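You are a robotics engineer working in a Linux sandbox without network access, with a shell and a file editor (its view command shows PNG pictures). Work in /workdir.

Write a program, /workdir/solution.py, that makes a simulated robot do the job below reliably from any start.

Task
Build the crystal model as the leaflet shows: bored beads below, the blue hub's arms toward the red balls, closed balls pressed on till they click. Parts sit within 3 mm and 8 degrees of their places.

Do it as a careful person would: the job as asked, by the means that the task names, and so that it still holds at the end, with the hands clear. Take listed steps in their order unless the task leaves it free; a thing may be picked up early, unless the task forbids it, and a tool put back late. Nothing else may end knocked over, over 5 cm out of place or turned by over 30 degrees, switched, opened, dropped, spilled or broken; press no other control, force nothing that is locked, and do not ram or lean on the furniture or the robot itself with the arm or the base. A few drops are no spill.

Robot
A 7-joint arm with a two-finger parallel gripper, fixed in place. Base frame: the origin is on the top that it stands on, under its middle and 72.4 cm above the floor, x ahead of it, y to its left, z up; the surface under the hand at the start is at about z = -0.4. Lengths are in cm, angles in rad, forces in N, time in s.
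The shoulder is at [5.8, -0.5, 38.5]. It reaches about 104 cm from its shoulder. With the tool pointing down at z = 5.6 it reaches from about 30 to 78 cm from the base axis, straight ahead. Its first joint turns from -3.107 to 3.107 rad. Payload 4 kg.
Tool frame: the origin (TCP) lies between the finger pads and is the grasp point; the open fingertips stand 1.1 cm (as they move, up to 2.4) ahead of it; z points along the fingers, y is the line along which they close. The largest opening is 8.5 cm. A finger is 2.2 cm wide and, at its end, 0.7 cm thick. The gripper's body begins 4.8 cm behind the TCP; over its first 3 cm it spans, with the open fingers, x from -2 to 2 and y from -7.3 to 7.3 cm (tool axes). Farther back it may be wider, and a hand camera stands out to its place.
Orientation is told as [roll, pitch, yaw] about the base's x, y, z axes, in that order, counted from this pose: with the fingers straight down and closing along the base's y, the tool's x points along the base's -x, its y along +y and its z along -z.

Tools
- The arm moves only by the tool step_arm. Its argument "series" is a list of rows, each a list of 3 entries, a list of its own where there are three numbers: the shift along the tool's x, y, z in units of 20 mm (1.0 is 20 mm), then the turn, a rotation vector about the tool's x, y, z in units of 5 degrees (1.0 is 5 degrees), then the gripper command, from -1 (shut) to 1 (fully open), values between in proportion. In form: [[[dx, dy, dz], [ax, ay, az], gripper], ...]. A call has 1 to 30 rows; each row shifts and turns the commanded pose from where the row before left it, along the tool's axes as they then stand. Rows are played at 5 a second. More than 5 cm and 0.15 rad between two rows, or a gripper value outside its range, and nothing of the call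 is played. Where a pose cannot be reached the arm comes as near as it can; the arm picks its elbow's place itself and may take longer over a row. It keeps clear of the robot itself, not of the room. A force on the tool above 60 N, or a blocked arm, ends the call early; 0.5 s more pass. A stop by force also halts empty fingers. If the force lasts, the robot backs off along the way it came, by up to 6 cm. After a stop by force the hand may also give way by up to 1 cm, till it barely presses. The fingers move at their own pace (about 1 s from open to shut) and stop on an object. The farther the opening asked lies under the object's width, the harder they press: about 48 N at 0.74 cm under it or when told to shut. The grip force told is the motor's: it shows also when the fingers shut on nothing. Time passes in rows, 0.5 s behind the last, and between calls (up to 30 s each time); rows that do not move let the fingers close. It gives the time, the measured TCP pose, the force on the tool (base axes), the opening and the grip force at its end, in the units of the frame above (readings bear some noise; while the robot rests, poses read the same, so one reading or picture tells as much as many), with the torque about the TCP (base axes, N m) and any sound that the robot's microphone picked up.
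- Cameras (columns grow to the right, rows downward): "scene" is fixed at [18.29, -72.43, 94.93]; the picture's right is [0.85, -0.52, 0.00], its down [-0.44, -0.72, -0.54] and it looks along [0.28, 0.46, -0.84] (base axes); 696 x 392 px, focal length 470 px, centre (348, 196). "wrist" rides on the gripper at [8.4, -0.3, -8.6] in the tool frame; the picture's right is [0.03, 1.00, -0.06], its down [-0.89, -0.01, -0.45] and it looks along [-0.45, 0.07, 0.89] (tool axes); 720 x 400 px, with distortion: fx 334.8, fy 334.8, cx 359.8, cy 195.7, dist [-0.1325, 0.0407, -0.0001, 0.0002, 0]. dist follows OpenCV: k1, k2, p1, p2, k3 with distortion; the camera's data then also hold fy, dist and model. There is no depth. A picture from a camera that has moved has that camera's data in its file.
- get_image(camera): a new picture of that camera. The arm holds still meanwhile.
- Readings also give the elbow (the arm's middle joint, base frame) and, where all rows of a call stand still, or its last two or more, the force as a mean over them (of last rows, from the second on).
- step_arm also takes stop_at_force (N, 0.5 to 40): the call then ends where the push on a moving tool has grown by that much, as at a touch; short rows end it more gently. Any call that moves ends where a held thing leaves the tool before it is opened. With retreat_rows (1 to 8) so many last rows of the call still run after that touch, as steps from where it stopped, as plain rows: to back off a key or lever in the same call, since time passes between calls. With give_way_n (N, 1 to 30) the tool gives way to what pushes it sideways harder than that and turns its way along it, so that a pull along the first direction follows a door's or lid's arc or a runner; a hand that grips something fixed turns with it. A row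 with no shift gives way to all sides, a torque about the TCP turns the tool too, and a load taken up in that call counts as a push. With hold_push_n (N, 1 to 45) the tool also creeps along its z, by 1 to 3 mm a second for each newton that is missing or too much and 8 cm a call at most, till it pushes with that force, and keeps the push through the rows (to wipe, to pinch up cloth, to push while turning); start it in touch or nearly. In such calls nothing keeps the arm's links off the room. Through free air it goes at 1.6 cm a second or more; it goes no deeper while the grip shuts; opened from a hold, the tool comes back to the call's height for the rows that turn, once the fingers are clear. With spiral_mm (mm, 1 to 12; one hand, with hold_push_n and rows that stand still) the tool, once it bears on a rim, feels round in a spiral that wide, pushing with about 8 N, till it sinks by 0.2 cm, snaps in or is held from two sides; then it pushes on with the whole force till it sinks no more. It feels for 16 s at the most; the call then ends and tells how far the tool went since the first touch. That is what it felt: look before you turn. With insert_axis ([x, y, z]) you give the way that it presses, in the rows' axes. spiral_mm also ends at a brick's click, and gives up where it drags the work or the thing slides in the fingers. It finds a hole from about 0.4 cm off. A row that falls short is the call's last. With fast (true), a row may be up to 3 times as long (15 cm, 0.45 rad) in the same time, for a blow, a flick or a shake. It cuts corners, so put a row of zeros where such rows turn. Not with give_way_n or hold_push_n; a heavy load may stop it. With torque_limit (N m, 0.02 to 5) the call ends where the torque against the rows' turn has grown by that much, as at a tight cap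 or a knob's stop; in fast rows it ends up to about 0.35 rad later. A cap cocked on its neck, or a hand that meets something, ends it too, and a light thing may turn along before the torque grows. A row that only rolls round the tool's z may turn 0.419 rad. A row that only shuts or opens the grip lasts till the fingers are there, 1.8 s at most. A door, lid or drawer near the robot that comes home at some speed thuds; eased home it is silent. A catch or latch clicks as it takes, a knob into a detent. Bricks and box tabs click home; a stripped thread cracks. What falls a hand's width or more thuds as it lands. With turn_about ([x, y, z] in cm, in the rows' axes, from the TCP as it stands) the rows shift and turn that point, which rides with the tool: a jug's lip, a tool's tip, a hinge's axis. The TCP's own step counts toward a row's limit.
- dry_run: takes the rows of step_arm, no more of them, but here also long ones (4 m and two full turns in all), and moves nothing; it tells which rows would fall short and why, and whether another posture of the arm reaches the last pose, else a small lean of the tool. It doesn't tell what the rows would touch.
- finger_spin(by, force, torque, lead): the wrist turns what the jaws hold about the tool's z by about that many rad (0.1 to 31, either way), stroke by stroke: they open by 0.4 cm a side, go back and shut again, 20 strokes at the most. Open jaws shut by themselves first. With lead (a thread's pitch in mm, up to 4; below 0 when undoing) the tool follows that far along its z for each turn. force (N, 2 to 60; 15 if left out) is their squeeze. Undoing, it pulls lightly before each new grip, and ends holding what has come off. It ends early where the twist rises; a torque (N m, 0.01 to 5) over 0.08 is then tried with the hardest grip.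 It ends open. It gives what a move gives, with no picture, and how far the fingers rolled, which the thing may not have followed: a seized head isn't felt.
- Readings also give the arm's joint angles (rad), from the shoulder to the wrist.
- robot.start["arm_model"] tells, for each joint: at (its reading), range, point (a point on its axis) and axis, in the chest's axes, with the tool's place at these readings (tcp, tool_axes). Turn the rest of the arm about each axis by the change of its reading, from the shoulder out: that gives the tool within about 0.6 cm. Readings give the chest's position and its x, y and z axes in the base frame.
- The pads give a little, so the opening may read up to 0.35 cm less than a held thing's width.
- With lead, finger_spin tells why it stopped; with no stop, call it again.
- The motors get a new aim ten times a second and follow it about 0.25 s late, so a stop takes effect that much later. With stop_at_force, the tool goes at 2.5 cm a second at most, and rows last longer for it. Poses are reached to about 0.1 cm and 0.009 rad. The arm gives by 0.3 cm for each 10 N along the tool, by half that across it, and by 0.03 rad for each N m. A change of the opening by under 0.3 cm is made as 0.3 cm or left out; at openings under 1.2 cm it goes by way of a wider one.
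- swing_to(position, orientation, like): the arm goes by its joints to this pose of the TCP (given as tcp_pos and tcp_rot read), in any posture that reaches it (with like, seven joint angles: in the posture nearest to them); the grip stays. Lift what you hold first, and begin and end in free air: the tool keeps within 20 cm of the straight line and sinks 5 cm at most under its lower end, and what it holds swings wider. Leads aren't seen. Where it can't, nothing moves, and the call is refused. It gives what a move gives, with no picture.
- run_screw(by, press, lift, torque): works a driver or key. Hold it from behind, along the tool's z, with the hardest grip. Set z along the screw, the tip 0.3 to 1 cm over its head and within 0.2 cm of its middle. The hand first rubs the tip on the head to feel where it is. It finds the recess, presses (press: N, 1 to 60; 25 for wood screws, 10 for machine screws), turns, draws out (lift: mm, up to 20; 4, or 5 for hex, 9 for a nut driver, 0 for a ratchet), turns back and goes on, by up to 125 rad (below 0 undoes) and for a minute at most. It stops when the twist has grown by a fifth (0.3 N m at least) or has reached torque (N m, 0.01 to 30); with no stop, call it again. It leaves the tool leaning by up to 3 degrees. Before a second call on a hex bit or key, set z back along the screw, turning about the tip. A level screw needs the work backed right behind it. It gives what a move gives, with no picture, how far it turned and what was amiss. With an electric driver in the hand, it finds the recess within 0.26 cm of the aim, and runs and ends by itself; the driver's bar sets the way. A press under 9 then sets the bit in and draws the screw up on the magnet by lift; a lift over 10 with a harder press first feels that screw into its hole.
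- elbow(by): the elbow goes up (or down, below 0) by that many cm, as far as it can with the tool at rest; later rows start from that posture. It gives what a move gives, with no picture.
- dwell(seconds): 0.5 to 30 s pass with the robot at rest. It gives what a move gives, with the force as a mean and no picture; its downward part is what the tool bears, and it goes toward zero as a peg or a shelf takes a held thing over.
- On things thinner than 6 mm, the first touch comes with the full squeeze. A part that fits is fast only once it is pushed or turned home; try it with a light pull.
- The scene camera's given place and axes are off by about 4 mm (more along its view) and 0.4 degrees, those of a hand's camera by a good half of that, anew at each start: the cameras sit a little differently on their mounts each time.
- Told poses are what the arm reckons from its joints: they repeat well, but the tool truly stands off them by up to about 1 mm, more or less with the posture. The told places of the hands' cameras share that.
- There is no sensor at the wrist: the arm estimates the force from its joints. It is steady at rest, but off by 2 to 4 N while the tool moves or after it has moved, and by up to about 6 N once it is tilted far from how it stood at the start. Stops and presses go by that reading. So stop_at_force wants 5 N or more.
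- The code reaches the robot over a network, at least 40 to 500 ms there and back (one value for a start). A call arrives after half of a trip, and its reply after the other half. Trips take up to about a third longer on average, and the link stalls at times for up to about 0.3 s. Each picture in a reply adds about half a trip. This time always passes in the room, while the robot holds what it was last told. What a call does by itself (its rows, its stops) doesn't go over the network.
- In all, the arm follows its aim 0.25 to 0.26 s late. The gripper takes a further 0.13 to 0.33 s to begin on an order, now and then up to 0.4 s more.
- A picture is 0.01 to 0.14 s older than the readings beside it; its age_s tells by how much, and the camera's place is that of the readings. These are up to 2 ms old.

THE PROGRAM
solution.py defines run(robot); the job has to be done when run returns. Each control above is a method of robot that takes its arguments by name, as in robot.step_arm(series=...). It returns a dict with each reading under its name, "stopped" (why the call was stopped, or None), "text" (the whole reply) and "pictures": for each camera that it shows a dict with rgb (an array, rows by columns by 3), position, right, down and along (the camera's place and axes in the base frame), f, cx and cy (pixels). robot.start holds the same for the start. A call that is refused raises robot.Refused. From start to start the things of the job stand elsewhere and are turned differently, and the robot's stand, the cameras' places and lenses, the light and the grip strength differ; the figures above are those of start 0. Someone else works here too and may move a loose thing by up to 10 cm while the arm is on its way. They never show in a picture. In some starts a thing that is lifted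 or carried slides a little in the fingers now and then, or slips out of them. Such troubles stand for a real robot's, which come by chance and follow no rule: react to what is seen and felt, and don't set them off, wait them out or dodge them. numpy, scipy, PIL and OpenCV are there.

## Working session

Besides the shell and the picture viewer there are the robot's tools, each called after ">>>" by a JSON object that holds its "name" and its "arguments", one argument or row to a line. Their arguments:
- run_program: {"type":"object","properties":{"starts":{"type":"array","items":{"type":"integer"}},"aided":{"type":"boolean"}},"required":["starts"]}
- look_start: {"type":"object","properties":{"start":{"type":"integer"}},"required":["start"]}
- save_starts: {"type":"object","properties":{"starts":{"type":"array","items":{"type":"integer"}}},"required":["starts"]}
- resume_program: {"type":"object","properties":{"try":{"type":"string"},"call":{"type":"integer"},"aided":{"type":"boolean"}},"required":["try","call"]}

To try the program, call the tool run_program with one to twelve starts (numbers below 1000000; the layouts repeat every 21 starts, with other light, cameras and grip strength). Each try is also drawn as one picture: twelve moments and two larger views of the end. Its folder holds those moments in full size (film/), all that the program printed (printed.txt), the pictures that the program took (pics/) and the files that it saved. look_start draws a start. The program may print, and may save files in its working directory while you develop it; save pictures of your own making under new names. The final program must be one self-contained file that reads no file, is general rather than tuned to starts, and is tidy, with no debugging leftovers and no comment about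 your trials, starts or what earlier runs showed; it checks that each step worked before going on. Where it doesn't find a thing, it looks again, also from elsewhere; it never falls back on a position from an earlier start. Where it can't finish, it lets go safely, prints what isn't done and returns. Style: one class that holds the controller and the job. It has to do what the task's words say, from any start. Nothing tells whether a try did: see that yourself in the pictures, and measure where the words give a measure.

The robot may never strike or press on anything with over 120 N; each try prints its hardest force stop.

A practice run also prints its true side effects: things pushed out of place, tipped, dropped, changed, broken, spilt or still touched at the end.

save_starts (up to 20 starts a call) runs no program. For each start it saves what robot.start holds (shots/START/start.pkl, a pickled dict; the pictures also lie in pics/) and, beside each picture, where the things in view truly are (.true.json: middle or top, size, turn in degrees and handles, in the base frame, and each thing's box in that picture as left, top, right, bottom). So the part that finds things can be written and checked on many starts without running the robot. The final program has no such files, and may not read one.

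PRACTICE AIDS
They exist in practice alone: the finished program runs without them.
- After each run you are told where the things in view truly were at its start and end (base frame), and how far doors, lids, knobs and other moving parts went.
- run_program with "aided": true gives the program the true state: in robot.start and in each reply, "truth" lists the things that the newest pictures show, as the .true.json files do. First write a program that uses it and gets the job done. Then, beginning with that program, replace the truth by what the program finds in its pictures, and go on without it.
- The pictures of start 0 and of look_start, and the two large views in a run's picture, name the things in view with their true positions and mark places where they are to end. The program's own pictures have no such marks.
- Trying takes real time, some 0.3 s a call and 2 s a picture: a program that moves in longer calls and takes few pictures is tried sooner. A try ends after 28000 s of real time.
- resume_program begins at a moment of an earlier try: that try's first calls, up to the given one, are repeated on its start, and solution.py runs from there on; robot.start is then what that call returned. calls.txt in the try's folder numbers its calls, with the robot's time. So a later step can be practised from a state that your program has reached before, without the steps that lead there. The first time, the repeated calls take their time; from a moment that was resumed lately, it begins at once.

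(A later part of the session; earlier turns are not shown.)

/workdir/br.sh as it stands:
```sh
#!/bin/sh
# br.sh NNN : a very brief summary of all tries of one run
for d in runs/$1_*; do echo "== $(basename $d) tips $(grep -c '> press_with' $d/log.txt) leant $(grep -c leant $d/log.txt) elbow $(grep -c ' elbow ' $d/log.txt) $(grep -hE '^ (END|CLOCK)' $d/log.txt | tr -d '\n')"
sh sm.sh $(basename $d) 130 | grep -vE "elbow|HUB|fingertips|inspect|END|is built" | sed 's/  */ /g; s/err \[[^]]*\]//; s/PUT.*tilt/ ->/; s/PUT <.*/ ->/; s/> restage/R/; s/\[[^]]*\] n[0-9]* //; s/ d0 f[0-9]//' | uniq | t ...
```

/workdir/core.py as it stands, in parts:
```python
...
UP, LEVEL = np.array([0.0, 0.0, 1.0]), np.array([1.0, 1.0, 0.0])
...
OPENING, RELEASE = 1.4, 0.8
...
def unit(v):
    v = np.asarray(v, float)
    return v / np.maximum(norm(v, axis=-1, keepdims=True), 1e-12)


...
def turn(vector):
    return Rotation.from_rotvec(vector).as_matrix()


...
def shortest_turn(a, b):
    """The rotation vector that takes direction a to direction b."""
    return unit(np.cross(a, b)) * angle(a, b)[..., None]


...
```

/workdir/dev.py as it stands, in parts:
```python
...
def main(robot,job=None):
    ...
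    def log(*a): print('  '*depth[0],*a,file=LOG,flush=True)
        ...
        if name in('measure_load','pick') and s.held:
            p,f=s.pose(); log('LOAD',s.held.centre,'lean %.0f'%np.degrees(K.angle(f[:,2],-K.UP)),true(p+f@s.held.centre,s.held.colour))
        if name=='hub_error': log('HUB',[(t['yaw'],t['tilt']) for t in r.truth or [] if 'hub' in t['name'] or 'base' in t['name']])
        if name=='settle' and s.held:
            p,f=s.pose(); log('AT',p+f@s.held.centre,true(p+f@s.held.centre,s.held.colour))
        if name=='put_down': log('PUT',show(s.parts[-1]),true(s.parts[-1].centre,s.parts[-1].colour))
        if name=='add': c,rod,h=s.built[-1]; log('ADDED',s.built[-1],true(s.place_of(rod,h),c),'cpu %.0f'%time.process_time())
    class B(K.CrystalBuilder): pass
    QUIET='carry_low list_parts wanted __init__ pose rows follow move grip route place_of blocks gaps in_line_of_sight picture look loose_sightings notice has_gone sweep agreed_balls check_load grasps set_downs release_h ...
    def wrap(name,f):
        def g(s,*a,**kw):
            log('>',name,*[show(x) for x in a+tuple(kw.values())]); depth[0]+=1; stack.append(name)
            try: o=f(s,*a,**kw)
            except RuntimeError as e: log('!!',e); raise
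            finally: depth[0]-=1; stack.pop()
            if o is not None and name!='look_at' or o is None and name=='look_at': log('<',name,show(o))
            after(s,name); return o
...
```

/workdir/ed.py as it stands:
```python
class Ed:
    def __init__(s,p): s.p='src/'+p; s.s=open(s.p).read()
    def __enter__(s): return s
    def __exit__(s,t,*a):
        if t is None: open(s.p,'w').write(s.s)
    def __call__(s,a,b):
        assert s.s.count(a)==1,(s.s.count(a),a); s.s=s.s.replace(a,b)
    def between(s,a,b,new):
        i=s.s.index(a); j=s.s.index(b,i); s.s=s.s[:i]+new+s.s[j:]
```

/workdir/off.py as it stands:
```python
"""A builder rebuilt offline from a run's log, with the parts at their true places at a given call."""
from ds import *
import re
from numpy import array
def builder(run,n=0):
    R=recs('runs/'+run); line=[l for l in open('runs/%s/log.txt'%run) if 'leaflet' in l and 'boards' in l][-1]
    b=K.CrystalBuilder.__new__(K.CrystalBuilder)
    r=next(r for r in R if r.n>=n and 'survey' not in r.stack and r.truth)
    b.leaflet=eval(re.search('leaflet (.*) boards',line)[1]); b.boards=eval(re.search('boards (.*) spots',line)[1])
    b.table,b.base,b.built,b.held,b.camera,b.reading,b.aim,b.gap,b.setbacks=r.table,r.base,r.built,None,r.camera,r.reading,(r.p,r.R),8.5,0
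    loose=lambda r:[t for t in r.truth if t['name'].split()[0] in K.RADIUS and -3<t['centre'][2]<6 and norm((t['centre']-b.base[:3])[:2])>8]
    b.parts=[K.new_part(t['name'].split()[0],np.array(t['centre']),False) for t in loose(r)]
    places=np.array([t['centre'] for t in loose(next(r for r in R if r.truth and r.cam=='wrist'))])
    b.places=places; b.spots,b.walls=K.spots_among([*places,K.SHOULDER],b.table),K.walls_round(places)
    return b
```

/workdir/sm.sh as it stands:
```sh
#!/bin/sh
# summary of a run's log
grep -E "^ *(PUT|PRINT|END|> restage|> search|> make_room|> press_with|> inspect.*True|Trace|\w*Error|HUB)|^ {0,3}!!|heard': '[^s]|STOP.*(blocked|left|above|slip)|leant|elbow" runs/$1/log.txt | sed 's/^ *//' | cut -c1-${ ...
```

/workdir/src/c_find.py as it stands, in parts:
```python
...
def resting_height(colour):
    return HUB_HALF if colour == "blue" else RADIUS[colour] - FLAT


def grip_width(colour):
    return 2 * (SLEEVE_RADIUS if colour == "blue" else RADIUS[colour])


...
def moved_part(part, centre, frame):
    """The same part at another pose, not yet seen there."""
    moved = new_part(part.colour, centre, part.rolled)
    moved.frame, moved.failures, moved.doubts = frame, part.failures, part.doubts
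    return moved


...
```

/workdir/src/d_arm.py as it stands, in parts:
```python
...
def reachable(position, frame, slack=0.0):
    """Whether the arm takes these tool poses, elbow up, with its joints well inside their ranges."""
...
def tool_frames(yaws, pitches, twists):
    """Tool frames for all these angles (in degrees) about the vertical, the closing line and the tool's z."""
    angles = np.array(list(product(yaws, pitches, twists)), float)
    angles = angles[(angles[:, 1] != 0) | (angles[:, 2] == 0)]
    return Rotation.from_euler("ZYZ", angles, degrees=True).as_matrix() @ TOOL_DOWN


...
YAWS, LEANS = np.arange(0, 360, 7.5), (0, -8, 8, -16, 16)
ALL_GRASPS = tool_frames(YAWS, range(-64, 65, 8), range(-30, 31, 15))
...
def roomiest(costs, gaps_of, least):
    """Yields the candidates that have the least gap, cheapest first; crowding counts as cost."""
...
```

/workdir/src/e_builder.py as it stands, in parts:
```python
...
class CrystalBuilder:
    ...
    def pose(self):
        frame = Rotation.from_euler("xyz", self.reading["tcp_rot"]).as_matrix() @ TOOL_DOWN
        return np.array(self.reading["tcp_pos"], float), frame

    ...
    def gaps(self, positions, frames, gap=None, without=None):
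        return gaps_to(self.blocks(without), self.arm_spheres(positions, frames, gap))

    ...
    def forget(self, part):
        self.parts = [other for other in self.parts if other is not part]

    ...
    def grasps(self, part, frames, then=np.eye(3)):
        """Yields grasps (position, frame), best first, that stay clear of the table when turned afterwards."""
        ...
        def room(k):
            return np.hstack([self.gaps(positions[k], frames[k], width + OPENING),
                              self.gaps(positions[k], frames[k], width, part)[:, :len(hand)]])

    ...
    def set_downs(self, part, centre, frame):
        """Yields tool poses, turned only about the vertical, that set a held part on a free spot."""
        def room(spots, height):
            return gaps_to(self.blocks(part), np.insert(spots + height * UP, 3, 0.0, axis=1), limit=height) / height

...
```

>>> {"name": "run_program", "arguments": {
  "starts": [502,503,504,505,506,507,508,509,510,511,512,513],
  "aided": true
}}

```text
start 502: the program ran to its end; ended at 850 s after 544 calls; force stops 0; side effects: none; picture: runs/033_start502/film.png
truly, at the start (base frame, cm): crystal model base middle [48.5, -7.8, 6.5], turned 22.0 degrees; green bead middle [39.2, -14.6, 0.9], turned -151.0 degrees; green bead middle [19.6, -29.9, 0.9], turned 115.0 degrees; green bead middle [29.9, -3.5, 0.9], turned -67.0 degrees; green bead middle [70.0, -18.0, 0.9], turned -147.0 degrees; red bead middle [25.0, -29.0, 0.6], turned 54.0 degrees; blue hub middle [76.0, -4.2, 4.1], turned 146.0 degrees; green ball middle [8.5, -25.0, 0.9], turned 45.0 degrees; green ball middle [54.0, -21.4, 0.9], turned -124.0 degrees; green ball middle [64.1, 5.5, 0.9], turned 17.0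 degrees; green ball middle [38.4, 1.6, 0.9], turned -147.0 degrees; red ball middle [34.8, -22.2, 1.9], turned -125.0 degrees; red ball middle [23.3, -17.9, 1.9], turned -117.0 degrees; red ball middle [64.6, -8.6, 1.9], turned -124.0 degrees; red ball middle [77.9, -12.2, 1.9], turned 179.0 degrees; red ball middle [85.5, -10.6, 1.9], turned 11.0 degrees
truly, at the end (base frame, cm): crystal model base middle [48.5, -7.8, 6.5], turned 22.0 degrees; green bead middle [51.4, -1.3, 3.7], turned -128.0 degrees; green bead middle [55.0, -10.6, 3.7], turned 154.0 degrees; green bead middle [42.1, -5.0, 3.7], turned -58.0 degrees; green bead middle [45.7, -14.3, 3.7], turned -137.0 degrees; red bead middle [48.5, -7.8, 3.7], turned 116.0 degrees; blue hub middle [48.5, -7.8, 8.6], turned 111.0 degrees; green ball middle [55.0, -10.6, 13.7], turned 119.0 degrees; green ball middle [42.1, -5.0, 13.7], turned -111.0 degrees; green ball middle [45.7, -14.3, 13.7], turned -10.0 degrees; green ball middle [51.3, -1.3, 13.7], turned -152.0 degrees; red ball middle [46.7, -3.2, 8.8], turned 11.0 degrees; red ball middle [43.9, -9.7, 8.8], turned -63.0 degrees; red ball middle [53.2, -6.0, 8.8], turned -122.0 degrees; red ball middle [50.4, -12.5, 8.8], turned -147.0 degrees; red ball middle [48.5, -7.8, 13.8], turned 7.0 degrees
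The model is built.

start 503: the program ran to its end; ended at 697 s after 595 calls; force stops 0; side effects: none; picture: runs/033_start503/film.png
truly, at the start (base frame, cm): crystal model base middle [41.1, -23.3, 6.3], turned 98.0 degrees; green bead middle [45.7, -9.5, 0.6], turned 111.0 degrees; green bead middle [1.7, -26.9, 0.6], turned 37.0 degrees; green bead middle [16.5, -22.2, 1.8], turned -82.0 degrees; green bead middle [83.9, -9.5, 0.6], turned -45.0 degrees; red bead middle [21.2, -32.0, 0.4], turned 123.0 degrees; blue hub middle [83.5, -19.1, 2.6], turned -156.0 degrees; green ball middle [23.3, -15.7, 1.9], turned 123.0 degrees; green ball middle [15.7, -32.6, 0.7], turned 8.0 degrees; green ball middle [55.0, -6.3, 0.7], turned 49.0 degrees; green ball middle [52.5, -20.1, 0.7], turned -83.0 degrees; red ball middle [22.6, -35.6, 0.5], turned 5.0 degrees; red ball middle [8.4, -36.0, 0.5], turned -133.0 degrees; red ball middle [67.1, -27.8, 0.5], turned 55.0 degrees; red ball middle [61.3, -26.0, 0.5], turned 102.0 degrees; red ball middle [55.7, -26.6, 0.5], turned -25.0 degrees
truly, at the end (base frame, cm): crystal model base middle [41.6, -28.6, 6.3], turned 97.0 degrees; green bead middle [46.0, -23.0, 3.4], turned 83.0 degrees; green bead middle [37.3, -34.1, 3.4], turned 70.0 degrees; green bead middle [36.1, -24.2, 3.4], turned -62.0 degrees; green bead middle [47.2, -32.9, 3.4], turned -71.0 degrees; red bead middle [41.6, -28.6, 3.4], turned 127.0 degrees; blue hub middle [41.6, -28.6, 8.4], turned -173.0 degrees; green ball middle [36.0, -24.2, 13.5], turned 124.0 degrees; green ball middle [47.2, -32.9, 13.5], turned 42.0 degrees; green ball middle [37.3, -34.1, 13.5], turned 9.0 degrees; green ball middle [46.0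, -23.0, 13.5], turned -97.0 degrees; red ball middle [36.7, -29.2, 8.5], turned 52.0 degrees; red ball middle [41.6, -28.6, 13.5], turned -87.0 degrees; red ball middle [42.2, -33.5, 8.5], turned 31.0 degrees; red ball middle [41.0, -23.6, 8.5], turned 72.0 degrees; red ball middle [46.6, -27.9, 8.5], turned 17.0 degrees
The model is built.

start 504: the program ran to its end; ended at 749 s after 655 calls; force stops 0; side effects: none; picture: runs/033_start504/film.png
truly, at the start (base frame, cm): crystal model base middle [48.7, -30.7, 6.8], turned 172.0 degrees; green bead middle [20.6, -17.0, 2.3], turned 86.0 degrees; green bead middle [33.2, -37.7, 1.1], turned 2.0 degrees; green bead middle [65.2, -26.6, 2.3], turned 82.0 degrees; green bead middle [96.4, -27.3, 1.1], turned 148.0 degrees; red bead middle [13.2, -39.9, 0.9], turned 87.0 degrees; blue hub middle [91.6, -22.3, 3.2], turned 5.0 degrees; green ball middle [25.9, -30.8, 2.4], turned -135.0 degrees; green ball middle [7.6, -23.6, 2.4], turned -45.0 degrees; green ball middle [70.0, -18.0, 1.2], turned -81.0 degrees; green ball middle [62.4, -35.4, 1.2], turned 13.0 degrees; red ball middle [29.8, -12.4, 1.0], turned -34.0 degrees; red ball middle [20.9, -22.2, 2.2], turned -12.0 degrees; red ball middle [27.7, -25.7, 2.2], turned -93.0 degrees; red ball middle [74.2, -22.3, 2.2], turned -93.0 degrees; red ball middle [67.8, -36.9, 1.0], turned -149.0 degrees
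truly, at the end (base frame, cm): crystal model base middle [48.7, -30.7, 6.8], turned 172.0 degrees; green bead middle [52.9, -36.4, 4.0], turned 101.0 degrees; green bead middle [44.4, -25.1, 4.0], turned 34.0 degrees; green bead middle [43.0, -35.1, 4.0], turned 57.0 degrees; green bead middle [54.3, -26.5, 4.0], turned 139.0 degrees; red bead middle [48.7, -30.7, 4.0], turned 135.0 degrees; blue hub middle [48.6, -30.7, 8.9], turned 82.0 degrees; green ball middle [43.0, -35.0, 14.0], turned -122.0 degrees; green ball middle [54.3, -26.5, 14.0], turned 3.0 degrees; green ball middle [52.9, -36.4, 14.0], turned -104.0 degrees; green ball middle [44.4, -25.1, 14.0], turned 11.0 degrees; red ball middle [48.0, -35.7, 9.0], turned -73.0 degrees; red ball middle [48.7, -30.7, 14.0], turned 5.0 degrees; red ball middle [43.7, -30.1, 9.0], turned -26.0 degrees; red ball middle [53.6, -31.4, 9.0], turned -170.0 degrees; red ball middle [49.4, -25.8, 9.0], turned -10.0 degrees
The model is built.

start 505: the program ran to its end; ended at 977 s after 673 calls; force stops 0; side effects: none; picture: runs/033_start505/film.png
truly, at the start (base frame, cm): crystal model base middle [37.0, -28.3, 6.4], turned -6.0 degrees; green bead middle [11.6, -32.4, 0.7], turned 131.0 degrees; green bead middle [20.3, -22.1, 1.9], turned -47.0 degrees; green bead middle [27.5, -40.3, 0.7], turned 73.0 degrees; green bead middle [38.5, -40.6, 0.7], turned -156.0 degrees; red bead middle [5.7, -39.5, 0.5], turned 177.0 degrees; blue hub middle [55.3, -43.5, 2.8], turned -98.0 degrees; green ball middle [0.0, -26.6, 2.0], turned 145.0 degrees; green ball middle [6.7, -16.6, 2.0], turned 118.0 degrees; green ball middle [47.1, -33.4, 0.8], turned -86.0 degrees; green ball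 middle [71.5, -42.2, 0.8], turned -180.0 degrees; red ball middle [15.2, -16.7, 1.8], turned -119.0 degrees; red ball middle [0.8, -37.2, 0.6], turned -165.0 degrees; red ball middle [79.6, -33.6, 0.6], turned 82.0 degrees; red ball middle [58.9, -37.2, 1.8], turned -142.0 degrees; red ball middle [54.4, -19.9, 0.6], turned 63.0 degrees
truly, at the end (base frame, cm): crystal model base middle [37.0, -28.3, 6.4], turned -6.0 degrees; green bead middle [42.6, -23.8, 3.6], turned -179.0 degrees; green bead middle [41.5, -33.8, 3.6], turned -41.0 degrees; green bead middle [31.5, -32.7, 3.6], turned 88.0 degrees; green bead middle [32.6, -22.8, 3.6], turned -143.0 degrees; red bead middle [37.1, -28.3, 3.6], turned -138.0 degrees; blue hub middle [37.0, -28.2, 8.5], turned -97.0 degrees; green ball middle [32.6, -22.8, 13.6], turned -158.0 degrees; green ball middle [41.5, -33.8, 13.6], turned 170.0 degrees; green ball middle [42.5, -23.8, 13.6], turned -154.0 degrees; green ball middle [31.5, -32.7, 13.6], turned 162.0 degrees; red ball middle [42.0, -28.8, 8.6], turned -113.0 degrees; red ball middle [36.5, -33.3, 8.6], turned -135.0 degrees; red ball middle [37.0, -28.3, 13.6], turned 157.0 degrees; red ball middle [32.0, -27.7, 8.6], turned 138.0 degrees; red ball middle [37.5, -23.3, 8.6], turned 63.0 degrees
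The model is built.

start 506: the program ran to its end; ended at 1621 s after 1150 calls; force stops 0; side effects: none; picture: runs/033_start506/film.png
truly, at the start (base frame, cm): crystal model base middle [31.6, -31.1, 6.6], turned -21.0 degrees; green bead middle [-8.8, -23.4, 1.0], turned 77.0 degrees; green bead middle [15.8, -17.4, 1.0], turned -45.0 degrees; green bead middle [26.4, -43.8, 1.0], turned -124.0 degrees; green bead middle [68.8, -51.8, 1.0], turned -130.0 degrees; red bead middle [1.0, -26.1, 2.0], turned -70.0 degrees; blue hub middle [48.6, -49.9, 3.0], turned 87.0 degrees; green ball middle [12.1, -41.7, 1.0], turned -148.0 degrees; green ball middle [-8.2, -35.3, 1.0], turned -48.0 degrees; green ball middle [70.3, -31.1, 1.0], turned -79.0 degrees; green ball middle [59.0, -50.3, 1.0], turned -30.0 degrees; red ball middle [14.5, -33.3, 2.0], turned 76.0 degrees; red ball middle [-1.0, -38.6, 0.8], turned 166.0 degrees; red ball middle [42.9, -30.4, 0.8], turned -117.0 degrees; red ball middle [62.0, -38.7, 2.0], turned 73.0 degrees; red ball middle [58.4, -34.7, 2.0], turned 68.0 degrees
truly, at the end (base frame, cm): crystal model base middle [31.6, -31.0, 6.6], turned -21.0 degrees; green bead middle [34.4, -37.5, 3.8], turned 141.0 degrees; green bead middle [25.1, -33.9, 3.8], turned -38.0 degrees; green bead middle [28.7, -24.6, 3.8], turned -112.0 degrees; green bead middle [38.0, -28.2, 3.8], turned -53.0 degrees; red bead middle [31.6, -31.0, 3.8], turned 1.0 degrees; blue hub middle [31.6, -31.0, 8.7], turned 69.0 degrees; green ball middle [28.7, -24.6, 13.9], turned -117.0 degrees; green ball middle [38.0, -28.2, 13.9], turned 32.0 degrees; green ball middle [34.5, -37.5, 13.9], turned -106.0 degrees; green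 ball middle [25.1, -33.9, 13.9], turned -45.0 degrees; red ball middle [36.2, -32.8, 8.9], turned 31.0 degrees; red ball middle [31.6, -31.0, 13.9], turned 103.0 degrees; red ball middle [29.8, -35.7, 8.9], turned 119.0 degrees; red ball middle [26.9, -29.2, 8.9], turned 93.0 degrees; red ball middle [33.4, -26.4, 8.9], turned 8.0 degrees
The model is built.

start 507: the program ran to its end; ended at 1049 s after 864 calls; force stops 0; side effects: none; picture: runs/033_start507/film.png
truly, at the start (base frame, cm): crystal model base middle [26.5, 28.6, 7.1], turned 102.0 degrees; green bead middle [28.8, 3.2, 2.6], turned -144.0 degrees; green bead middle [16.5, 11.1, 1.4], turned -79.0 degrees; green bead middle [39.1, -6.9, 1.4], turned -39.0 degrees; green bead middle [23.8, -3.9, 2.6], turned 104.0 degrees; red bead middle [38.9, 4.8, 1.2], turned -166.0 degrees; blue hub middle [40.6, 53.9, 3.5], turned -111.0 degrees; green ball middle [31.5, 16.8, 1.5], turned 95.0 degrees; green ball middle [39.9, 23.7, 1.5], turned 5.0 degrees; green ball middle [34.2, 52.0, 2.7], turned -73.0 degrees; green ball middle [42.2, 40.1, 1.5], turned -171.0 degrees; red ball middle [36.4, 13.0, 2.5], turned -62.0 degrees; red ball middle [23.8, 64.3, 2.5], turned 125.0 degrees; red ball middle [27.9, 73.4, 1.3], turned 4.0 degrees; red ball middle [28.7, 41.9, 2.5], turned 130.0 degrees; red ball middle [19.0, 68.0, 1.3], turned 29.0 degrees
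truly, at the end (base frame, cm): crystal model base middle [26.4, 28.5, 7.1], turned 102.0 degrees; green bead middle [30.3, 34.4, 4.3], turned -102.0 degrees; green bead middle [32.4, 24.7, 4.3], turned -83.0 degrees; green bead middle [20.4, 32.3, 4.3], turned 60.0 degrees; green bead middle [22.6, 22.6, 4.3], turned 77.0 degrees; red bead middle [26.4, 28.5, 4.3], turned -134.0 degrees; blue hub middle [26.4, 28.5, 9.2], turned -78.0 degrees; green ball middle [30.3, 34.4, 14.3], turned 120.0 degrees; green ball middle [20.5, 32.3, 14.3], turned 35.0 degrees; green ball middle [32.4, 24.7, 14.3], turned -89.0 degrees; green ball middle [22.6, 22.5, 14.3], turned -164.0 degrees; red ball middle [25.4, 33.4, 9.3], turned -27.0 degrees; red ball middle [21.6, 27.4, 9.3], turned 49.0 degrees; red ball middle [27.5, 23.6, 9.3], turned -17.0 degrees; red ball middle [31.3, 29.6, 9.3], turned 112.0 degrees; red ball middle [26.4, 28.5, 14.3], turned 132.0 degrees
The model is built.

start 508: the program ran to its end; ended at 718 s after 602 calls; force stops 0; side effects: none; picture: runs/033_start508/film.png
truly, at the start (base frame, cm): crystal model base middle [59.3, -18.1, 6.4], turned 26.0 degrees; green bead middle [35.6, -29.5, 0.8], turned 23.0 degrees; green bead middle [34.3, -5.6, 0.8], turned 31.0 degrees; green bead middle [26.1, -28.8, 0.8], turned -120.0 degrees; green bead middle [58.3, -0.5, 0.8], turned 22.0 degrees; red bead middle [44.6, -27.6, 0.6], turned 26.0 degrees; blue hub middle [76.5, -14.7, 4.0], turned -158.0 degrees; green ball middle [18.9, -30.8, 0.8], turned 34.0 degrees; green ball middle [15.7, -25.3, 0.8], turned 105.0 degrees; green ball middle [94.1, -16.3, 0.8], turned -143.0 degrees; green ball middle [67.8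, 0.1, 0.8], turned 58.0 degrees; red ball middle [40.1, -4.4, 0.6], turned 167.0 degrees; red ball middle [38.1, -22.1, 1.8], turned -25.0 degrees; red ball middle [74.2, -8.1, 1.8], turned -1.0 degrees; red ball middle [98.4, -7.0, 0.6], turned -62.0 degrees; red ball middle [47.8, -1.3, 0.6], turned 149.0 degrees
truly, at the end (base frame, cm): crystal model base middle [58.8, -18.0, 6.4], turned 24.0 degrees; green bead middle [52.2, -15.5, 3.6], turned 45.0 degrees; green bead middle [65.5, -20.5, 3.6], turned -148.0 degrees; green bead middle [56.3, -24.6, 3.6], turned -117.0 degrees; green bead middle [61.4, -11.3, 3.6], turned -2.0 degrees; red bead middle [58.8, -18.0, 3.6], turned 32.0 degrees; blue hub middle [58.9, -18.0, 8.5], turned -156.0 degrees; green ball middle [52.2, -15.5, 13.7], turned 87.0 degrees; green ball middle [56.3, -24.6, 13.7], turned 147.0 degrees; green ball middle [65.5, -20.5, 13.7], turned -135.0 degrees; green ball middle [61.3, -11.4, 13.7], turned 47.0 degrees; red ball middle [60.9, -22.5, 8.7], turned 137.0 degrees; red ball middle [54.3, -20.0, 8.7], turned -1.0 degrees; red ball middle [63.4, -15.9, 8.7], turned 47.0 degrees; red ball middle [58.8, -18.0, 13.7], turned 11.0 degrees; red ball middle [56.8, -13.4, 8.7], turned 129.0 degrees
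The model is built.

start 509: the program ran to its end; ended at 338 s after 277 calls; force stops 0; side effects: none; picture: runs/033_start509/film.png
truly, at the start (base frame, cm): crystal model base middle [45.7, -23.4, 6.8], turned -9.0 degrees; green bead middle [35.2, -12.1, 1.1], turned 151.0 degrees; green bead middle [12.7, -31.3, 1.1], turned 107.0 degrees; green bead middle [31.4, -33.5, 1.1], turned -20.0 degrees; green bead middle [88.4, -33.5, 1.1], turned -13.0 degrees; red bead middle [29.1, -11.2, 0.9], turned -27.0 degrees; blue hub middle [85.3, -23.5, 3.2], turned -25.0 degrees; green ball middle [29.2, -22.9, 2.4], turned -168.0 degrees; green ball middle [77.3, -35.5, 2.4], turned -53.0 degrees; green ball middle [57.5, -38.4, 1.2], turned -41.0 degrees; green ball middle [47.8, -39.1, 1.2], turned -170.0 degrees; red ball middle [23.4, -22.2, 2.2], turned -74.0 degrees; red ball middle [4.6, -28.3, 1.0], turned 81.0 degrees; red ball middle [60.4, -25.0, 2.2], turned 168.0 degrees; red ball middle [66.4, -17.8, 1.0], turned -65.0 degrees; red ball middle [25.7, -16.3, 2.2], turned 5.0 degrees
truly, at the end (base frame, cm): crystal model base middle [45.7, -23.4, 6.8], turned -9.0 degrees; green bead middle [41.5, -17.7, 4.0], turned 144.0 degrees; green bead middle [49.9, -29.1, 4.0], turned 155.0 degrees; green bead middle [40.1, -27.6, 4.0], turned 14.0 degrees; green bead middle [51.4, -19.2, 4.0], turned 70.0 degrees; red bead middle [45.7, -23.4, 4.0], turned -81.0 degrees; blue hub middle [88.7, -23.5, 1.9], turned 32.0 degrees; green ball middle [29.2, -22.9, 2.4], turned -168.0 degrees; green ball middle [77.3, -35.5, 2.4], turned -53.0 degrees; green ball middle [57.5, -38.4, 1.2], turned -41.0 degrees; green ball middle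 [47.8, -39.1, 1.2], turned -170.0 degrees; red ball middle [23.4, -22.2, 2.2], turned -74.0 degrees; red ball middle [4.6, -28.3, 1.0], turned 81.0 degrees; red ball middle [60.4, -25.0, 2.2], turned 168.0 degrees; red ball middle [66.4, -17.8, 1.0], turned -65.0 degrees; red ball middle [25.7, -16.3, 2.2], turned 5.0 degrees
Not done: no grasp reaches a blue hub; no blue hub on the rod at (0, 0); no red ball on th

start 510: the program ran to its end; ended at 874 s after 610 calls; force stops 0; side effects: none; picture: runs/033_start510/film.png
truly, at the start (base frame, cm): crystal model base middle [48.7, -14.3, 6.3], turned -173.0 degrees; green bead middle [5.6, -28.0, 0.7], turned -123.0 degrees; green bead middle [24.3, -9.4, 0.7], turned 165.0 degrees; green bead middle [30.3, -32.0, 0.7], turned -63.0 degrees; green bead middle [61.7, -28.3, 0.7], turned 162.0 degrees; red bead middle [35.6, -23.9, 0.4], turned -125.0 degrees; blue hub middle [79.4, -5.1, 2.7], turned -140.0 degrees; green ball middle [72.2, -11.0, 1.9], turned 95.0 degrees; green ball middle [23.1, -26.0, 1.9], turned -150.0 degrees; green ball middle [66.8, -4.1, 0.7], turned -161.0 degrees; green ball middle [68.7, -24.8, 0.7], turned -122.0 degrees; red ball middle [49.3, -28.8, 0.5], turned 131.0 degrees; red ball middle [11.6, -33.4, 0.5], turned -111.0 degrees; red ball middle [33.7, -7.0, 0.5], turned -100.0 degrees; red ball middle [24.8, -20.5, 1.7], turned 72.0 degrees; red ball middle [88.6, -13.3, 0.5], turned 154.0 degrees
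truly, at the end (base frame, cm): crystal model base middle [48.6, -14.3, 6.3], turned -173.0 degrees; green bead middle [44.2, -19.8, 3.5], turned -60.0 degrees; green bead middle [43.1, -9.9, 3.5], turned -172.0 degrees; green bead middle [54.2, -18.7, 3.5], turned -30.0 degrees; green bead middle [53.0, -8.7, 3.5], turned -166.0 degrees; red bead middle [48.6, -14.4, 3.5], turned -105.0 degrees; blue hub middle [48.6, -14.3, 8.4], turned -172.0 degrees; green ball middle [44.2, -19.9, 13.5], turned 84.0 degrees; green ball middle [54.2, -18.7, 13.5], turned -115.0 degrees; green ball middle [53.0, -8.8, 13.5], turned -169.0 degrees; green ball middle [43.1, -9.9, 13.5], turned -116.0 degrees; red ball middle [53.6, -13.7, 8.6], turned 137.0 degrees; red ball middle [49.2, -19.3, 8.6], turned -83.0 degrees; red ball middle [48.0, -9.3, 8.6], turned -162.0 degrees; red ball middle [43.6, -14.9, 8.6], turned 139.0 degrees; red ball middle [48.6, -14.3, 13.6], turned -92.0 degrees
The model is built.

start 511: the program ran to its end; ended at 619 s after 533 calls; force stops 0; side effects: none; picture: runs/033_start511/film.png
truly, at the start (base frame, cm): crystal model base middle [39.0, -6.8, 7.0], turned -71.0 degrees; green bead middle [16.9, -32.5, 1.4], turned 154.0 degrees; green bead middle [18.2, -2.6, 1.4], turned -88.0 degrees; green bead middle [27.3, -26.0, 1.4], turned 79.0 degrees; green bead middle [16.0, -13.9, 2.6], turned 63.0 degrees; red bead middle [4.0, -28.5, 1.1], turned 21.0 degrees; blue hub middle [61.9, 21.4, 4.6], turned -47.0 degrees; green ball middle [24.1, -11.1, 2.6], turned 93.0 degrees; green ball middle [62.1, 11.0, 2.6], turned -35.0 degrees; green ball middle [76.0, 6.7, 1.4], turned -111.0 degrees; green ball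 middle [47.3, 13.3, 1.4], turned 74.0 degrees; red ball middle [10.2, -29.5, 2.4], turned 126.0 degrees; red ball middle [17.5, -21.4, 2.4], turned 7.0 degrees; red ball middle [67.0, -1.5, 1.2], turned 33.0 degrees; red ball middle [52.3, 19.1, 1.2], turned -124.0 degrees; red ball middle [57.9, -1.6, 2.4], turned 18.0 degrees
truly, at the end (base frame, cm): crystal model base middle [38.8, -6.8, 7.0], turned -71.0 degrees; green bead middle [35.6, -13.1, 4.2], turned -137.0 degrees; green bead middle [45.2, -10.0, 4.2], turned -126.0 degrees; green bead middle [42.0, -0.5, 4.2], turned 128.0 degrees; green bead middle [32.5, -3.6, 4.2], turned 100.0 degrees; red bead middle [38.9, -6.8, 4.2], turned 105.0 degrees; blue hub middle [38.8, -6.8, 9.1], turned -72.0 degrees; green ball middle [42.0, -0.5, 14.3], turned 106.0 degrees; green ball middle [35.7, -13.1, 14.3], turned -73.0 degrees; green ball middle [45.2, -10.0, 14.3], turned -123.0 degrees; green ball middle [32.5, -3.6, 14.3], turned 50.0 degrees; red ball middle [38.8, -6.8, 14.3], turned -165.0 degrees; red ball middle [37.3, -2.1, 9.3], turned 22.0 degrees; red ball middle [34.1, -8.4, 9.3], turned 21.0 degrees; red ball middle [40.4, -11.5, 9.3], turned -70.0 degrees; red ball middle [43.6, -5.2, 9.3], turned 60.0 degrees
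The model is built.

start 512: the program ran to its end; ended at 846 s after 705 calls; force stops 0; side effects: none; picture: runs/033_start512/film.png
truly, at the start (base frame, cm): crystal model base middle [43.7, -7.2, 7.1], turned -127.0 degrees; green bead middle [17.4, -22.4, 2.6], turned -52.0 degrees; green bead middle [8.6, -30.1, 1.4], turned 154.0 degrees; green bead middle [32.2, -24.5, 1.4], turned -130.0 degrees; green bead middle [67.1, 28.9, 1.4], turned -41.0 degrees; red bead middle [24.4, -1.4, 1.2], turned -167.0 degrees; blue hub middle [67.2, 1.2, 3.4], turned 165.0 degrees; green ball middle [13.6, -33.9, 1.5], turned -174.0 degrees; green ball middle [22.4, -30.0, 1.5], turned 93.0 degrees; green ball middle [79.6, 19.0, 1.4], turned 130.0 degrees; green ball middle [73.5, 8.0, 1.5], turned -74.0 degrees; red ball middle [23.7, -15.1, 2.5], turned -49.0 degrees; red ball middle [5.5, -31.0, 1.3], turned -130.0 degrees; red ball middle [55.7, 0.1, 2.5], turned 162.0 degrees; red ball middle [56.1, 20.9, 1.3], turned -118.0 degrees; red ball middle [51.4, 17.2, 1.3], turned 72.0 degrees
truly, at the end (base frame, cm): crystal model base middle [43.6, -7.1, 7.1], turned -127.0 degrees; green bead middle [36.6, -8.0, 4.2], turned -14.0 degrees; green bead middle [50.7, -6.2, 4.2], turned 155.0 degrees; green bead middle [42.7, -0.1, 4.2], turned -98.0 degrees; green bead middle [44.6, -14.1, 4.2], turned -103.0 degrees; red bead middle [43.6, -7.2, 4.2], turned 149.0 degrees; blue hub middle [43.6, -7.1, 9.2], turned 143.0 degrees; green ball middle [44.6, -14.1, 14.3], turned -116.0 degrees; green ball middle [42.7, -0.1, 14.3], turned 154.0 degrees; green ball middle [50.6, -6.2, 14.3], turned 12.0 degrees; green ball middle [36.6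, -8.1, 14.3], turned -96.0 degrees; red ball middle [39.7, -4.1, 9.3], turned -75.0 degrees; red ball middle [43.6, -7.1, 14.3], turned -50.0 degrees; red ball middle [46.7, -3.2, 9.3], turned 149.0 degrees; red ball middle [47.6, -10.2, 9.3], turned -137.0 degrees; red ball middle [40.6, -11.1, 9.3], turned 13.0 degrees
The model is built.

start 513: the program ran to its end; ended at 846 s after 632 calls; force stops 0; side effects: none; picture: runs/033_start513/film.png
truly, at the start (base frame, cm): crystal model base middle [49.2, -27.1, 6.4], turned -24.0 degrees; green bead middle [20.4, -33.6, 0.8], turned -136.0 degrees; green bead middle [27.3, -13.0, 0.8], turned 173.0 degrees; green bead middle [64.5, -24.6, 0.8], turned -14.0 degrees; green bead middle [87.2, -33.8, 0.8], turned -27.0 degrees; red bead middle [65.8, -34.3, 1.7], turned 64.0 degrees; blue hub middle [72.7, -51.4, 2.8], turned 11.0 degrees; green ball middle [5.1, -24.0, 0.8], turned 66.0 degrees; green ball middle [64.5, -40.2, 2.0], turned 164.0 degrees; green ball middle [53.5, -46.6, 0.8], turned 99.0 degrees; green ball middle [27.7, -21.4, 2.0], turned -15.0 degrees; red ball middle [31.8, -25.4, 1.8], turned 55.0 degrees; red ball middle [6.5, -32.0, 0.6], turned -29.0 degrees; red ball middle [58.7, -48.4, 0.6], turned 176.0 degrees; red ball middle [85.4, -47.4, 0.6], turned 176.0 degrees; red ball middle [48.1, -43.3, 0.6], turned 102.0 degrees
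truly, at the end (base frame, cm): crystal model base middle [49.1, -27.1, 6.4], turned -24.0 degrees; green bead middle [55.7, -24.6, 3.6], turned -117.0 degrees; green bead middle [42.6, -29.6, 3.6], turned 164.0 degrees; green bead middle [46.6, -20.5, 3.6], turned -14.0 degrees; green bead middle [51.6, -33.8, 3.6], turned 16.0 degrees; red bead middle [49.1, -27.2, 3.6], turned 62.0 degrees; blue hub middle [49.1, -27.1, 8.5], turned 156.0 degrees; green ball middle [55.7, -24.6, 13.7], turned 127.0 degrees; green ball middle [42.5, -29.6, 13.7], turned 158.0 degrees; green ball middle [46.6, -20.5, 13.7], turned 119.0 degrees; green ball middle [51.6, -33.7, 13.7], turned -7.0 degrees; red ball middle [44.6, -25.1, 8.7], turned 99.0 degrees; red ball middle [53.7, -29.2, 8.7], turned 15.0 degrees; red ball middle [47.1, -31.7, 8.7], turned 137.0 degrees; red ball middle [49.1, -27.1, 13.7], turned -93.0 degrees; red ball middle [51.2, -22.6, 8.7], turned 63.0 degrees
The model is built.
```

```bash
cd /workdir; sh br.sh 033 700; grep -n "add blue" -A34 runs/033_start509/log.txt | head -44 | sed 's/^[0-9]*-* *//; s/, / /g' | grep -v img | cut -c1-170
```

```text
== 033_start502 tips 1 leant 0 elbow 15  CLOCK 849.6 END built 15 cpu 30

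== 033_start503 tips 3 leant 0 elbow 17  CLOCK 696.9 END built 15 cpu 33
!! the base has moved; -> 0;

== 033_start504 tips 1 leant 0 elbow 22  CLOCK 749.0 END built 15 cpu 32
R <green hole 87>;> make_room <green hole 87>;R <blue hole None>; -> 0;!! no grasp reaches a green bead;R <green hole 87>; -> 90;R <green hole 84>; -> 180;

== 033_start505 tips 2 leant 0 elbow 18  CLOCK 977.2 END built 15 cpu 43
R <red hole None>; -> 0;R <red hole None>; -> 0;R <green hole None>; -> 0;R <green hole 73>; -> 58;R <green hole 117>; -> 0;

== 033_start506 tips 4 leant 0 elbow 33  CLOCK 1620.7 END built 15 cpu 57
R <green hole 3>; -> 0;!! the fingers missed the part;!! a red ball does not go on its rod; -> 61;#422 t608 3 [18.76, -29.59, 9.36] [0.002, -0.002, 1.626] F [-0.1, 0.3, 1.0] g 0.0 10.8 q STOP stopped in row 3: the held thing le;!! a part slipped out of the fingers;> search red;R <red hole 53>; -> 81;R <red hole 52>; -> 124;R <red hole 56>; -> 71;R <red hole 94>; -> 81;R <red hole 95>; -> 81;R <red hole 94>; -> 81;R <red hole 94>; -> 81;R <red hole 94>; -> 81;R <red hole 104>; -> 0;R <red hole 94>; -> 81;R <red hole 95>; -> 0;R <red hole 115>; -> 0;

== 033_start507 tips 1 leant 0 elbow 41  CLOCK 1049.3 END built 15 cpu 43
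R <green hole 3>; -> 0;R <green hole 3>; -> 0;!! a part is not where it was;R <green hole 102>;#288 t382 3 [9.89, 50.17, 8.61] [0.075, 0.271, 2.892] F [0.7, -1.1, 0.6] g 0.0 7.8 q STOP stopped in row 3: the held thing left t;!! a part slipped out of the fingers;> search green;R <green hole 55>; -> 72;R <green hole 108>; -> 0;R <red hole None>; -> 0;R <red hole 71>; -> 61;R <red hole 114>; -> 0;

== 033_start508 tips 0 leant 0 elbow 23  CLOCK 717.9 END built 15 cpu 33
R <green hole 87>; -> 180;R <red hole None>; -> 0;R <green hole None>; -> 0;

== 033_start509 tips 0 leant 0 elbow 13  CLOCK 337.7 END built 5 cpu 29
R <green hole 4>; -> 0;R <blue hole None>;#205 t263 3 [82.78, -23.44, 12.51] [0.003, 0.416, 3.1] F [3.6, 3.1, -2.1] g 0.0 32.5 q STOP stopped in row 3: the held thing left;!! a part slipped out of the fingers;> search blue;R <blue hole None>;> make_room <blue hole None>;!! no grasp reaches a blue hub;R <blue hole None>;> make_room <blue hole None>;!! no grasp reaches a blue hub;R <blue hole None>;> make_room <blue hole None>;!! no grasp reaches a blue hub;R <blue hole None>;> make_room <blue hole None>;!! no grasp reaches a blue hub;R <blue hole None>;> make_room <blue hole None>;!! no grasp reaches a blue hub;R <blue hole None>;> make_room <blue hole None>;!! no grasp reaches a blue hub;R <

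== 033_start510 tips 3 leant 0 elbow 19  CLOCK 873.4 END built 15 cpu 31
R <green hole 50>; ->;R <red hole None>; -> 0;

== 033_start511 tips 1 leant 0 elbow 10  CLOCK 618.6 END built 15 cpu 31
R <green hole 5>; -> 0;

== 033_start512 tips 1 leant 0 elbow 29  CLOCK 845.7 END built 15 cpu 39
!! a part is not where it was;R <green hole 66>; -> 180;R <green hole 33>; -> 122;R <green hole 59>; -> 77;R <green hole 99>; -> 0;

== 033_start513 tips 1 leant 0 elbow 20  CLOCK 846.2 END built 15 cpu 33
R <green hole 3>; -> 0;R <green hole 30>; -> 180;R <blue hole None>; -> 0;R <red hole None>; -> 0;

: > add blue hub (0,0) 9.40
> fetch blue hub arr
> next_part blue hub
< next_part <blue [ 85.93 -23.09   2.04] n1 hole None d0 f0>
> inspect <blue [ 85.93 -23.09   2.04] n1 hole None d0 f0>
> look_at [ 85.93 -23.09   2.04] 0.62 0.60 21
#192 t247 1 [51.4 -19.13 19.93] [-0.002 -0.002 1.758] F [0.0 3.6 -1.3] g 8.52 0.1 q   
> raise_elbow
#194 t249 7 [65.48 -20.73 15.71] [0.061 0.194 2.63] F [-2.4 3.1 -1.2] g 8.52 0.1 q [-0.2  0.9  0.2  1.3 -0.1  0.7 -0.2]  
> raise_elbow
#195 t252 7 [84.32 -19.65 11.54] [0.37 0.204 -2.756] F [0.2 1.6 -2.2] g 8.52 0.1 q [-0.1  1.3  0.1  0.7  0.2  0.9  0.4]  
> raise_elbow
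> stance <blue [ 85.37 -23.42   3.33] n2 hole None d0 f1> hub
< stance z[0. 0. 1.]
> pick <blue [ 85.37 -23.42   3.33] n2 hole None d0 f1> generator
< pick False
> restage <blue [ 85.37 -23.42   3.33] n2 hole None d0 f1>
> pick <blue [ 85.37 -23.42   3.33] n2 hole None d0 f1> generator
> raise_elbow
#198 t254 4 [82.94 -23.25 12.72] [0.002 0.415 3.1] F [1.2 0.7 -1.2] g 8.52 0.1 q   
> raise_elbow
#200 t256 1 [82.92 -23.28 12.73] [0.004 0.415 3.101] F [1.4 1.0 -2.1] g 2.61 0.1 q   
#201 t259 3 [84.85 -23.46 7.97] [0.004 0.414 3.101] F [2.7 1.3 -0.6] g 2.61 0.2 q   
#202 t260 1 [84.87 -23.51 6.89] [0.004 0.414 3.1] F [3.6 0.5 0.5] g 2.55 0.1 q   
#203 t261 1 [84.85 -23.53 7.01] [0.004 0.416 3.099] F [3.3 0.8 0.7] g 1.17 42.5 q   
#204 t262 1 [84.77 -23.48 7.85] [0.004 0.412 3.1] F [2.4 1.5 -0.3] g 1.17 42.7 q   
#205 t263 3 [82.78 -23.44 12.51] [0.003 0.416 3.1] F [3.6 3.1 -2.1] g 0.0 32.5 q  STOP stopped in row 3: the held thing left the tool; the commanded pose is now the measu
#206 t265 1 [82.77 -23.45 12.52] [0.003 0.416 3.1] F [2.7 3.0 -1.5] g 2.01 0.0 q   
!! a part slipped out of the fingers
!! a part slipped out of the fingers
!! a part slipped out of the fingers
!! a part slipped out of the fingers
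: > add blue hub (0,0) 9.40
> fetch blue hub arr
> next_part blue hub
> search blue
> look_at [ 43.44 -21.41   1.53] 2.68 0.30 30
#208 t267 1 [82.77 -23.43 12.5] [0.003 0.416 3.1] F [2.7 3.0 -1.5] g 8.52 0.0 q   
> raise_elbow
#210 t270 8 [67.1 -23.19 15.17] [-0.168 0.124 2.056] F [1.5 2.8 -0.5] g 8.52 0.1 q [-0.3  0.9  0.2  1.3 -0.3  0.8 -0.5]  
> raise_elbow
```

```bash
cd /workdir && cat > lg.sh <<'E'
#!/bin/sh
# lg.sh RUN FROM TO : the log between two call numbers
awk -v a="$2" -v b="$3" '$1~/^#/{n=substr($1,2)+0} n>=a&&n<=b{print}' runs/$1/log.txt | grep -E '^ *(#|>|<|!!|[A-Z])' | grep -vE '> (measure_load|track_base|settle|stance|next_part|hover|raise_elbow)|< hover|img' | sed 's/^ *//; s/, / /g; s/STOP stopped in/STOP/; s/  */ /g' | uniq | cut -c1-${4:-135}
E
sed -i "s/QUIET='carry_low/QUIET='raise_elbow carry_low/" dev.py
grep -B14 -m1 "fingers missed" runs/033_start506/log.txt | sed 's/^ *//; s/, / /g; s/  */ /g' | grep -v raise_| cut -c1-130; echo;  grep -B22 -m1 "base has moved" runs/033_start503/log.txt | grep -E "fit_base|BASE|> " | grep -v raise_ | cut -c1-150; grep BASE runs/033_start503/log.txt | cut -c1-60 | head -4
```

```text
< stance z[0. 0. 1.]
> pick <red [ 14.45 -33.33 1.94] n10 hole None d0 f1> generator
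#229 t355 5 [14.41 -33.33 19.37] [-0.008 -0.002 1.18] F [2.4 -0.3 -0.4] g 2.05 0.0 q [-1. 0.4 0.5 2.2 -0.4 0.6 -0.2] 
#230 t356 4 [14.45 -33.34 9.06] [0.003 -0.002 1.173] F [0.4 -0.4 0.0] g 2.05 0.1 q 
#231 img wrist
#232 t358 1 [14.46 -33.35 9.08] [0.002 0.0 1.173] F [0.3 -0.8 -0.3] g 4.43 0.1 q 
#233 t361 2 [14.47 -33.36 4.02] [0.002 0.0 1.173] F [0.9 -0.7 1.9] g 4.43 0.2 q 
#234 t362 1 [14.46 -33.31 3.02] [0.002 0.0 1.173] F [-1.3 -0.4 2.2] g 4.43 0.0 q 
#235 t364 1 [14.46 -33.32 3.06] [0.002 0.0 1.173] F [-1.3 -0.4 2.2] g 0.0 37.1 q 
#236 t366 1 [14.46 -33.32 3.05] [0.002 0.0 1.173] F [-1.4 -0.5 2.2] g 4.37 0.0 q 
#237 t367 3 [14.44 -33.37 9.18] [0.0 0.002 1.173] F [0.7 -1.0 -0.7] g 4.37 0.1 q 
!! the fingers missed the part

         > look_at [ 41.01 -23.15  -0.94] -0.51 0.40 44
         > look_at [ 41.01 -23.15  -0.94] 0.99 0.40 44
             #88 elbow 2.8 t119 dev 6.7 -> 5.4 [-0.06  0.05 -0.01]  {'out of reach, approached as far as the arm can': 'row 1'}
         fit_base d [-0.28 -0.36  0.15] -1.66 share 0.59
         fit_base d [ 2.92 -0.89  0.02] -1.62 share 0.00
         fit_base d [-1.96 -0.29  0.  ] 6.21 share 0.00
         fit_base d [-0.18 -0.16  0.  ] 0.92 share 0.00
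         fit_base d [-0.35  4.08  0.  ] 8.10 share 0.00
       BASE [ 41.65 -28.39  -0.81] 6.99 TRUE crystal model b
       BASE [ 41.54 -28.48  -0.85] 7.22 TRUE crystal model b
       BASE [ 41.6  -28.42  -0.87] 6.98 TRUE crystal model b
       BASE [ 41.66 -28.37  -0.88] 7.09 TRUE crystal model b
```

```bash
cd /workdir && cat > e1.py <<'E'
from ed import Ed
with Ed('c_find.py') as r:
    r('''def miss(seen, point):''','''def in_hand(part, position, frame):
    """The same part, told in the frame of a tool at this pose."""
    return moved_part(part, (part.centre - position) @ frame * [1, 0, 1], frame.T @ part.frame)


def miss(seen, point):''')
with Ed('d_arm.py') as r:
    r('range(-64, 65, 8)','range(-96, 97, 8)')
with Ed('e_builder.py') as r:
    r('''        position, frame = self.pose()
        self.forget(part)
        self.held = moved_part(part, (part.centre - position) @ frame * [1, 0, 1], frame.T @ part.frame)
''','''        self.forget(part)
        self.held = in_hand(part, *self.pose())
''')
    r('''    def set_downs(self, part, centre, frame):
        """Yields tool poses, turned only about the vertical, that set a held part on a free spot."""
''','''    def set_downs(self, held, frame, part=None):
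        """Yields tool poses, turned only about the vertical, that set a held part where it is easy to take again."""
''')
    r('''        spots = self.spots[room(self.spots, resting_height(part.colour) + 1.5) > 0.99]
''','''        def hand_room(k):
            return np.hstack([self.gaps(middles[k] + 0.6 * UP - f[k] @ held.centre, f[k], gap, part)
                              for f in (frames, again)])

        height, gap = resting_height(held.colour), grip_width(held.colour) + OPENING
        spots = self.spots[room(self.spots, height + 1.5) > 0.99]
''')
    r('''        positions = spots + resting_height(part.colour) * UP - frames @ centre
''','''        middles = spots + height * UP
        positions = middles - frames @ held.centre
        again = turn(shortest_turn(frames[..., 2], -UP - 0.9 * frames @ held.frame[:, 2] * LEVEL)) @ frames
''')
    r('''        costs += norm(spots - self.aim[0], axis=1) / 150 - room(spots, 16.0) - 2 * room(spots, 5.0)
''','''        costs += 2 * ~reachable(middles - again @ held.centre, again, slack=-0.1)
        costs += norm(spots - self.aim[0], axis=1) / 150 - room(spots, 16.0) - 2 * room(spots, 5.0)
''')
    r('''        gap = grip_width(part.colour) + OPENING
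        for k in roomiest(costs, lambda k: self.gaps(positions[k] + 0.6 * UP, frames[k], gap, part), 0.5):
''','''        for k in roomiest(costs, hand_room, 0.5):
''')
    r('self.set_downs(held, held.centre, frame), 12','self.set_downs(held, frame), 12')
    r('''            grasps = (grasp for grasp in islice(self.grasps(part, ALL_GRASPS, then), 30) if next(
                self.set_downs(part, (part.centre - grasp[0]) @ grasp[1], then @ grasp[1]), None))
''','''            grasps = (grasp for grasp in islice(self.grasps(part, ALL_GRASPS, then), 30)
                      if any(self.set_downs(in_hand(part, *grasp), then @ grasp[1], part)))
''')
E
PYTHONPATH=. python3 e1.py && sh build.sh && cat > t24.py <<'E'
from off import *
import time
from itertools import islice
def plan(b,part,verbose=False):
    """offline chain of restages till upright and graspable"""
    chain=[]
    for step in range(7):
        if part.frame[2,2]>0.999 and any(b.grasps(part,K.tool_frames(K.YAWS,K.LEANS[:3],[0]))): return chain
        needed=K.shortest_turn(part.frame[:,2],K.UP)
        tilts=[0.0]+[t for t in K.STEADY_TILTS if t<norm(needed)-0.3 and part.colour!='blue']
        for tilt in dict.fromkeys(tilts+[norm(needed)]):
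            then=K.turn(needed-tilt*K.unit(needed)); got=None
            for g in islice(b.grasps(part,K.ALL_GRASPS,then),30):
                h=K.in_hand(part,*g); b.aim=(g[0]+20*K.UP,K.TOOL_DOWN); s=next(b.set_downs(h,then@g[1],part),None)
                if s: got=s; break
            if got: break
        else: return chain+['X']
        part.centre=got[0]+got[1]@h.centre; part.frame=got[1]@h.frame
        if tilt<0.3: part.frame=np.eye(3)
        chain.append('%d@(%.0f,%.0f)'%(np.degrees(tilt),*part.centre[:2]) if verbose else int(np.degrees(tilt)))
    return chain
if __name__=='__main__':
    b=builder('033_start509',215); hub=[p for p in b.parts if p.colour=='blue'][0]; c=hub.centre
    for az in range(0,360,45):
        hub.centre=c; hub.frame=K.turn(np.radians(az)*K.UP)@K.turn([0,np.radians(61),0])@K.turn(np.pi/4*K.UP); t=time.time()
        print(az,plan(b,hub,True),'%.1f'%(time.time()-t),end='; ')
    print()
    b=builder('033_start506',440); ball=[p for p in b.parts if p.colour=='red'][0]; c=ball.centre
    for tilt in (81,124,180):
      for az in range(0,360,90):
        ball.centre=c; ball.frame=K.turn(np.radians(az)*K.UP)@K.turn([0,np.radians(tilt-.1),0]); t=time.time()
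        print(tilt,az,*plan(b,ball,True),'%.1f'%(time.time()-t),end='; ')
      print()
E
python3 t24.py
```

```text
0 ['61@(35,-35)', '0@(30,-35)'] 0.2; 45 ['61@(20,-32)', '0@(30,-35)'] 0.7; 90 ['0@(38,-35)'] 0.1; 135 ['0@(35,-10)'] 0.1; 180 ['0@(35,-10)'] 0.1; 225 ['0@(30,-35)'] 0.1; 270 ['0@(20,-32)'] 0.2; 315 ['61@(30,-35)', '0@(30,-35)'] 0.6; 
81 0 X 5.3; 81 90 80@(60,-28) 0@(60,-28) 1.1; 81 180 X 4.8; 81 270 0@(60,-28) 0.3; 
124 0 73@(2,-38) 0@(60,-28) 0.6; 124 90 73@(45,-48) 0@(60,-28) 0.4; 124 180 73@(45,-48) 0@(60,-28) 0.5; 124 270 73@(45,-48) 0@(60,-28) 0.5; 
180 0 179@(60,-28) 103@(45,-48) 0@(42,-45) 1.1; 180 90 179@(60,-28) 179@(60,-28) 179@(60,-28) 179@(60,-28) 103@(45,-48) 0@(45,-48) 2.2; 180 180 179@(60,-28) 103@(42,-45) 0@(42,-45) 1.1; 180 270 103@(45,-48) 0@(45,-48) 0.5; 
```

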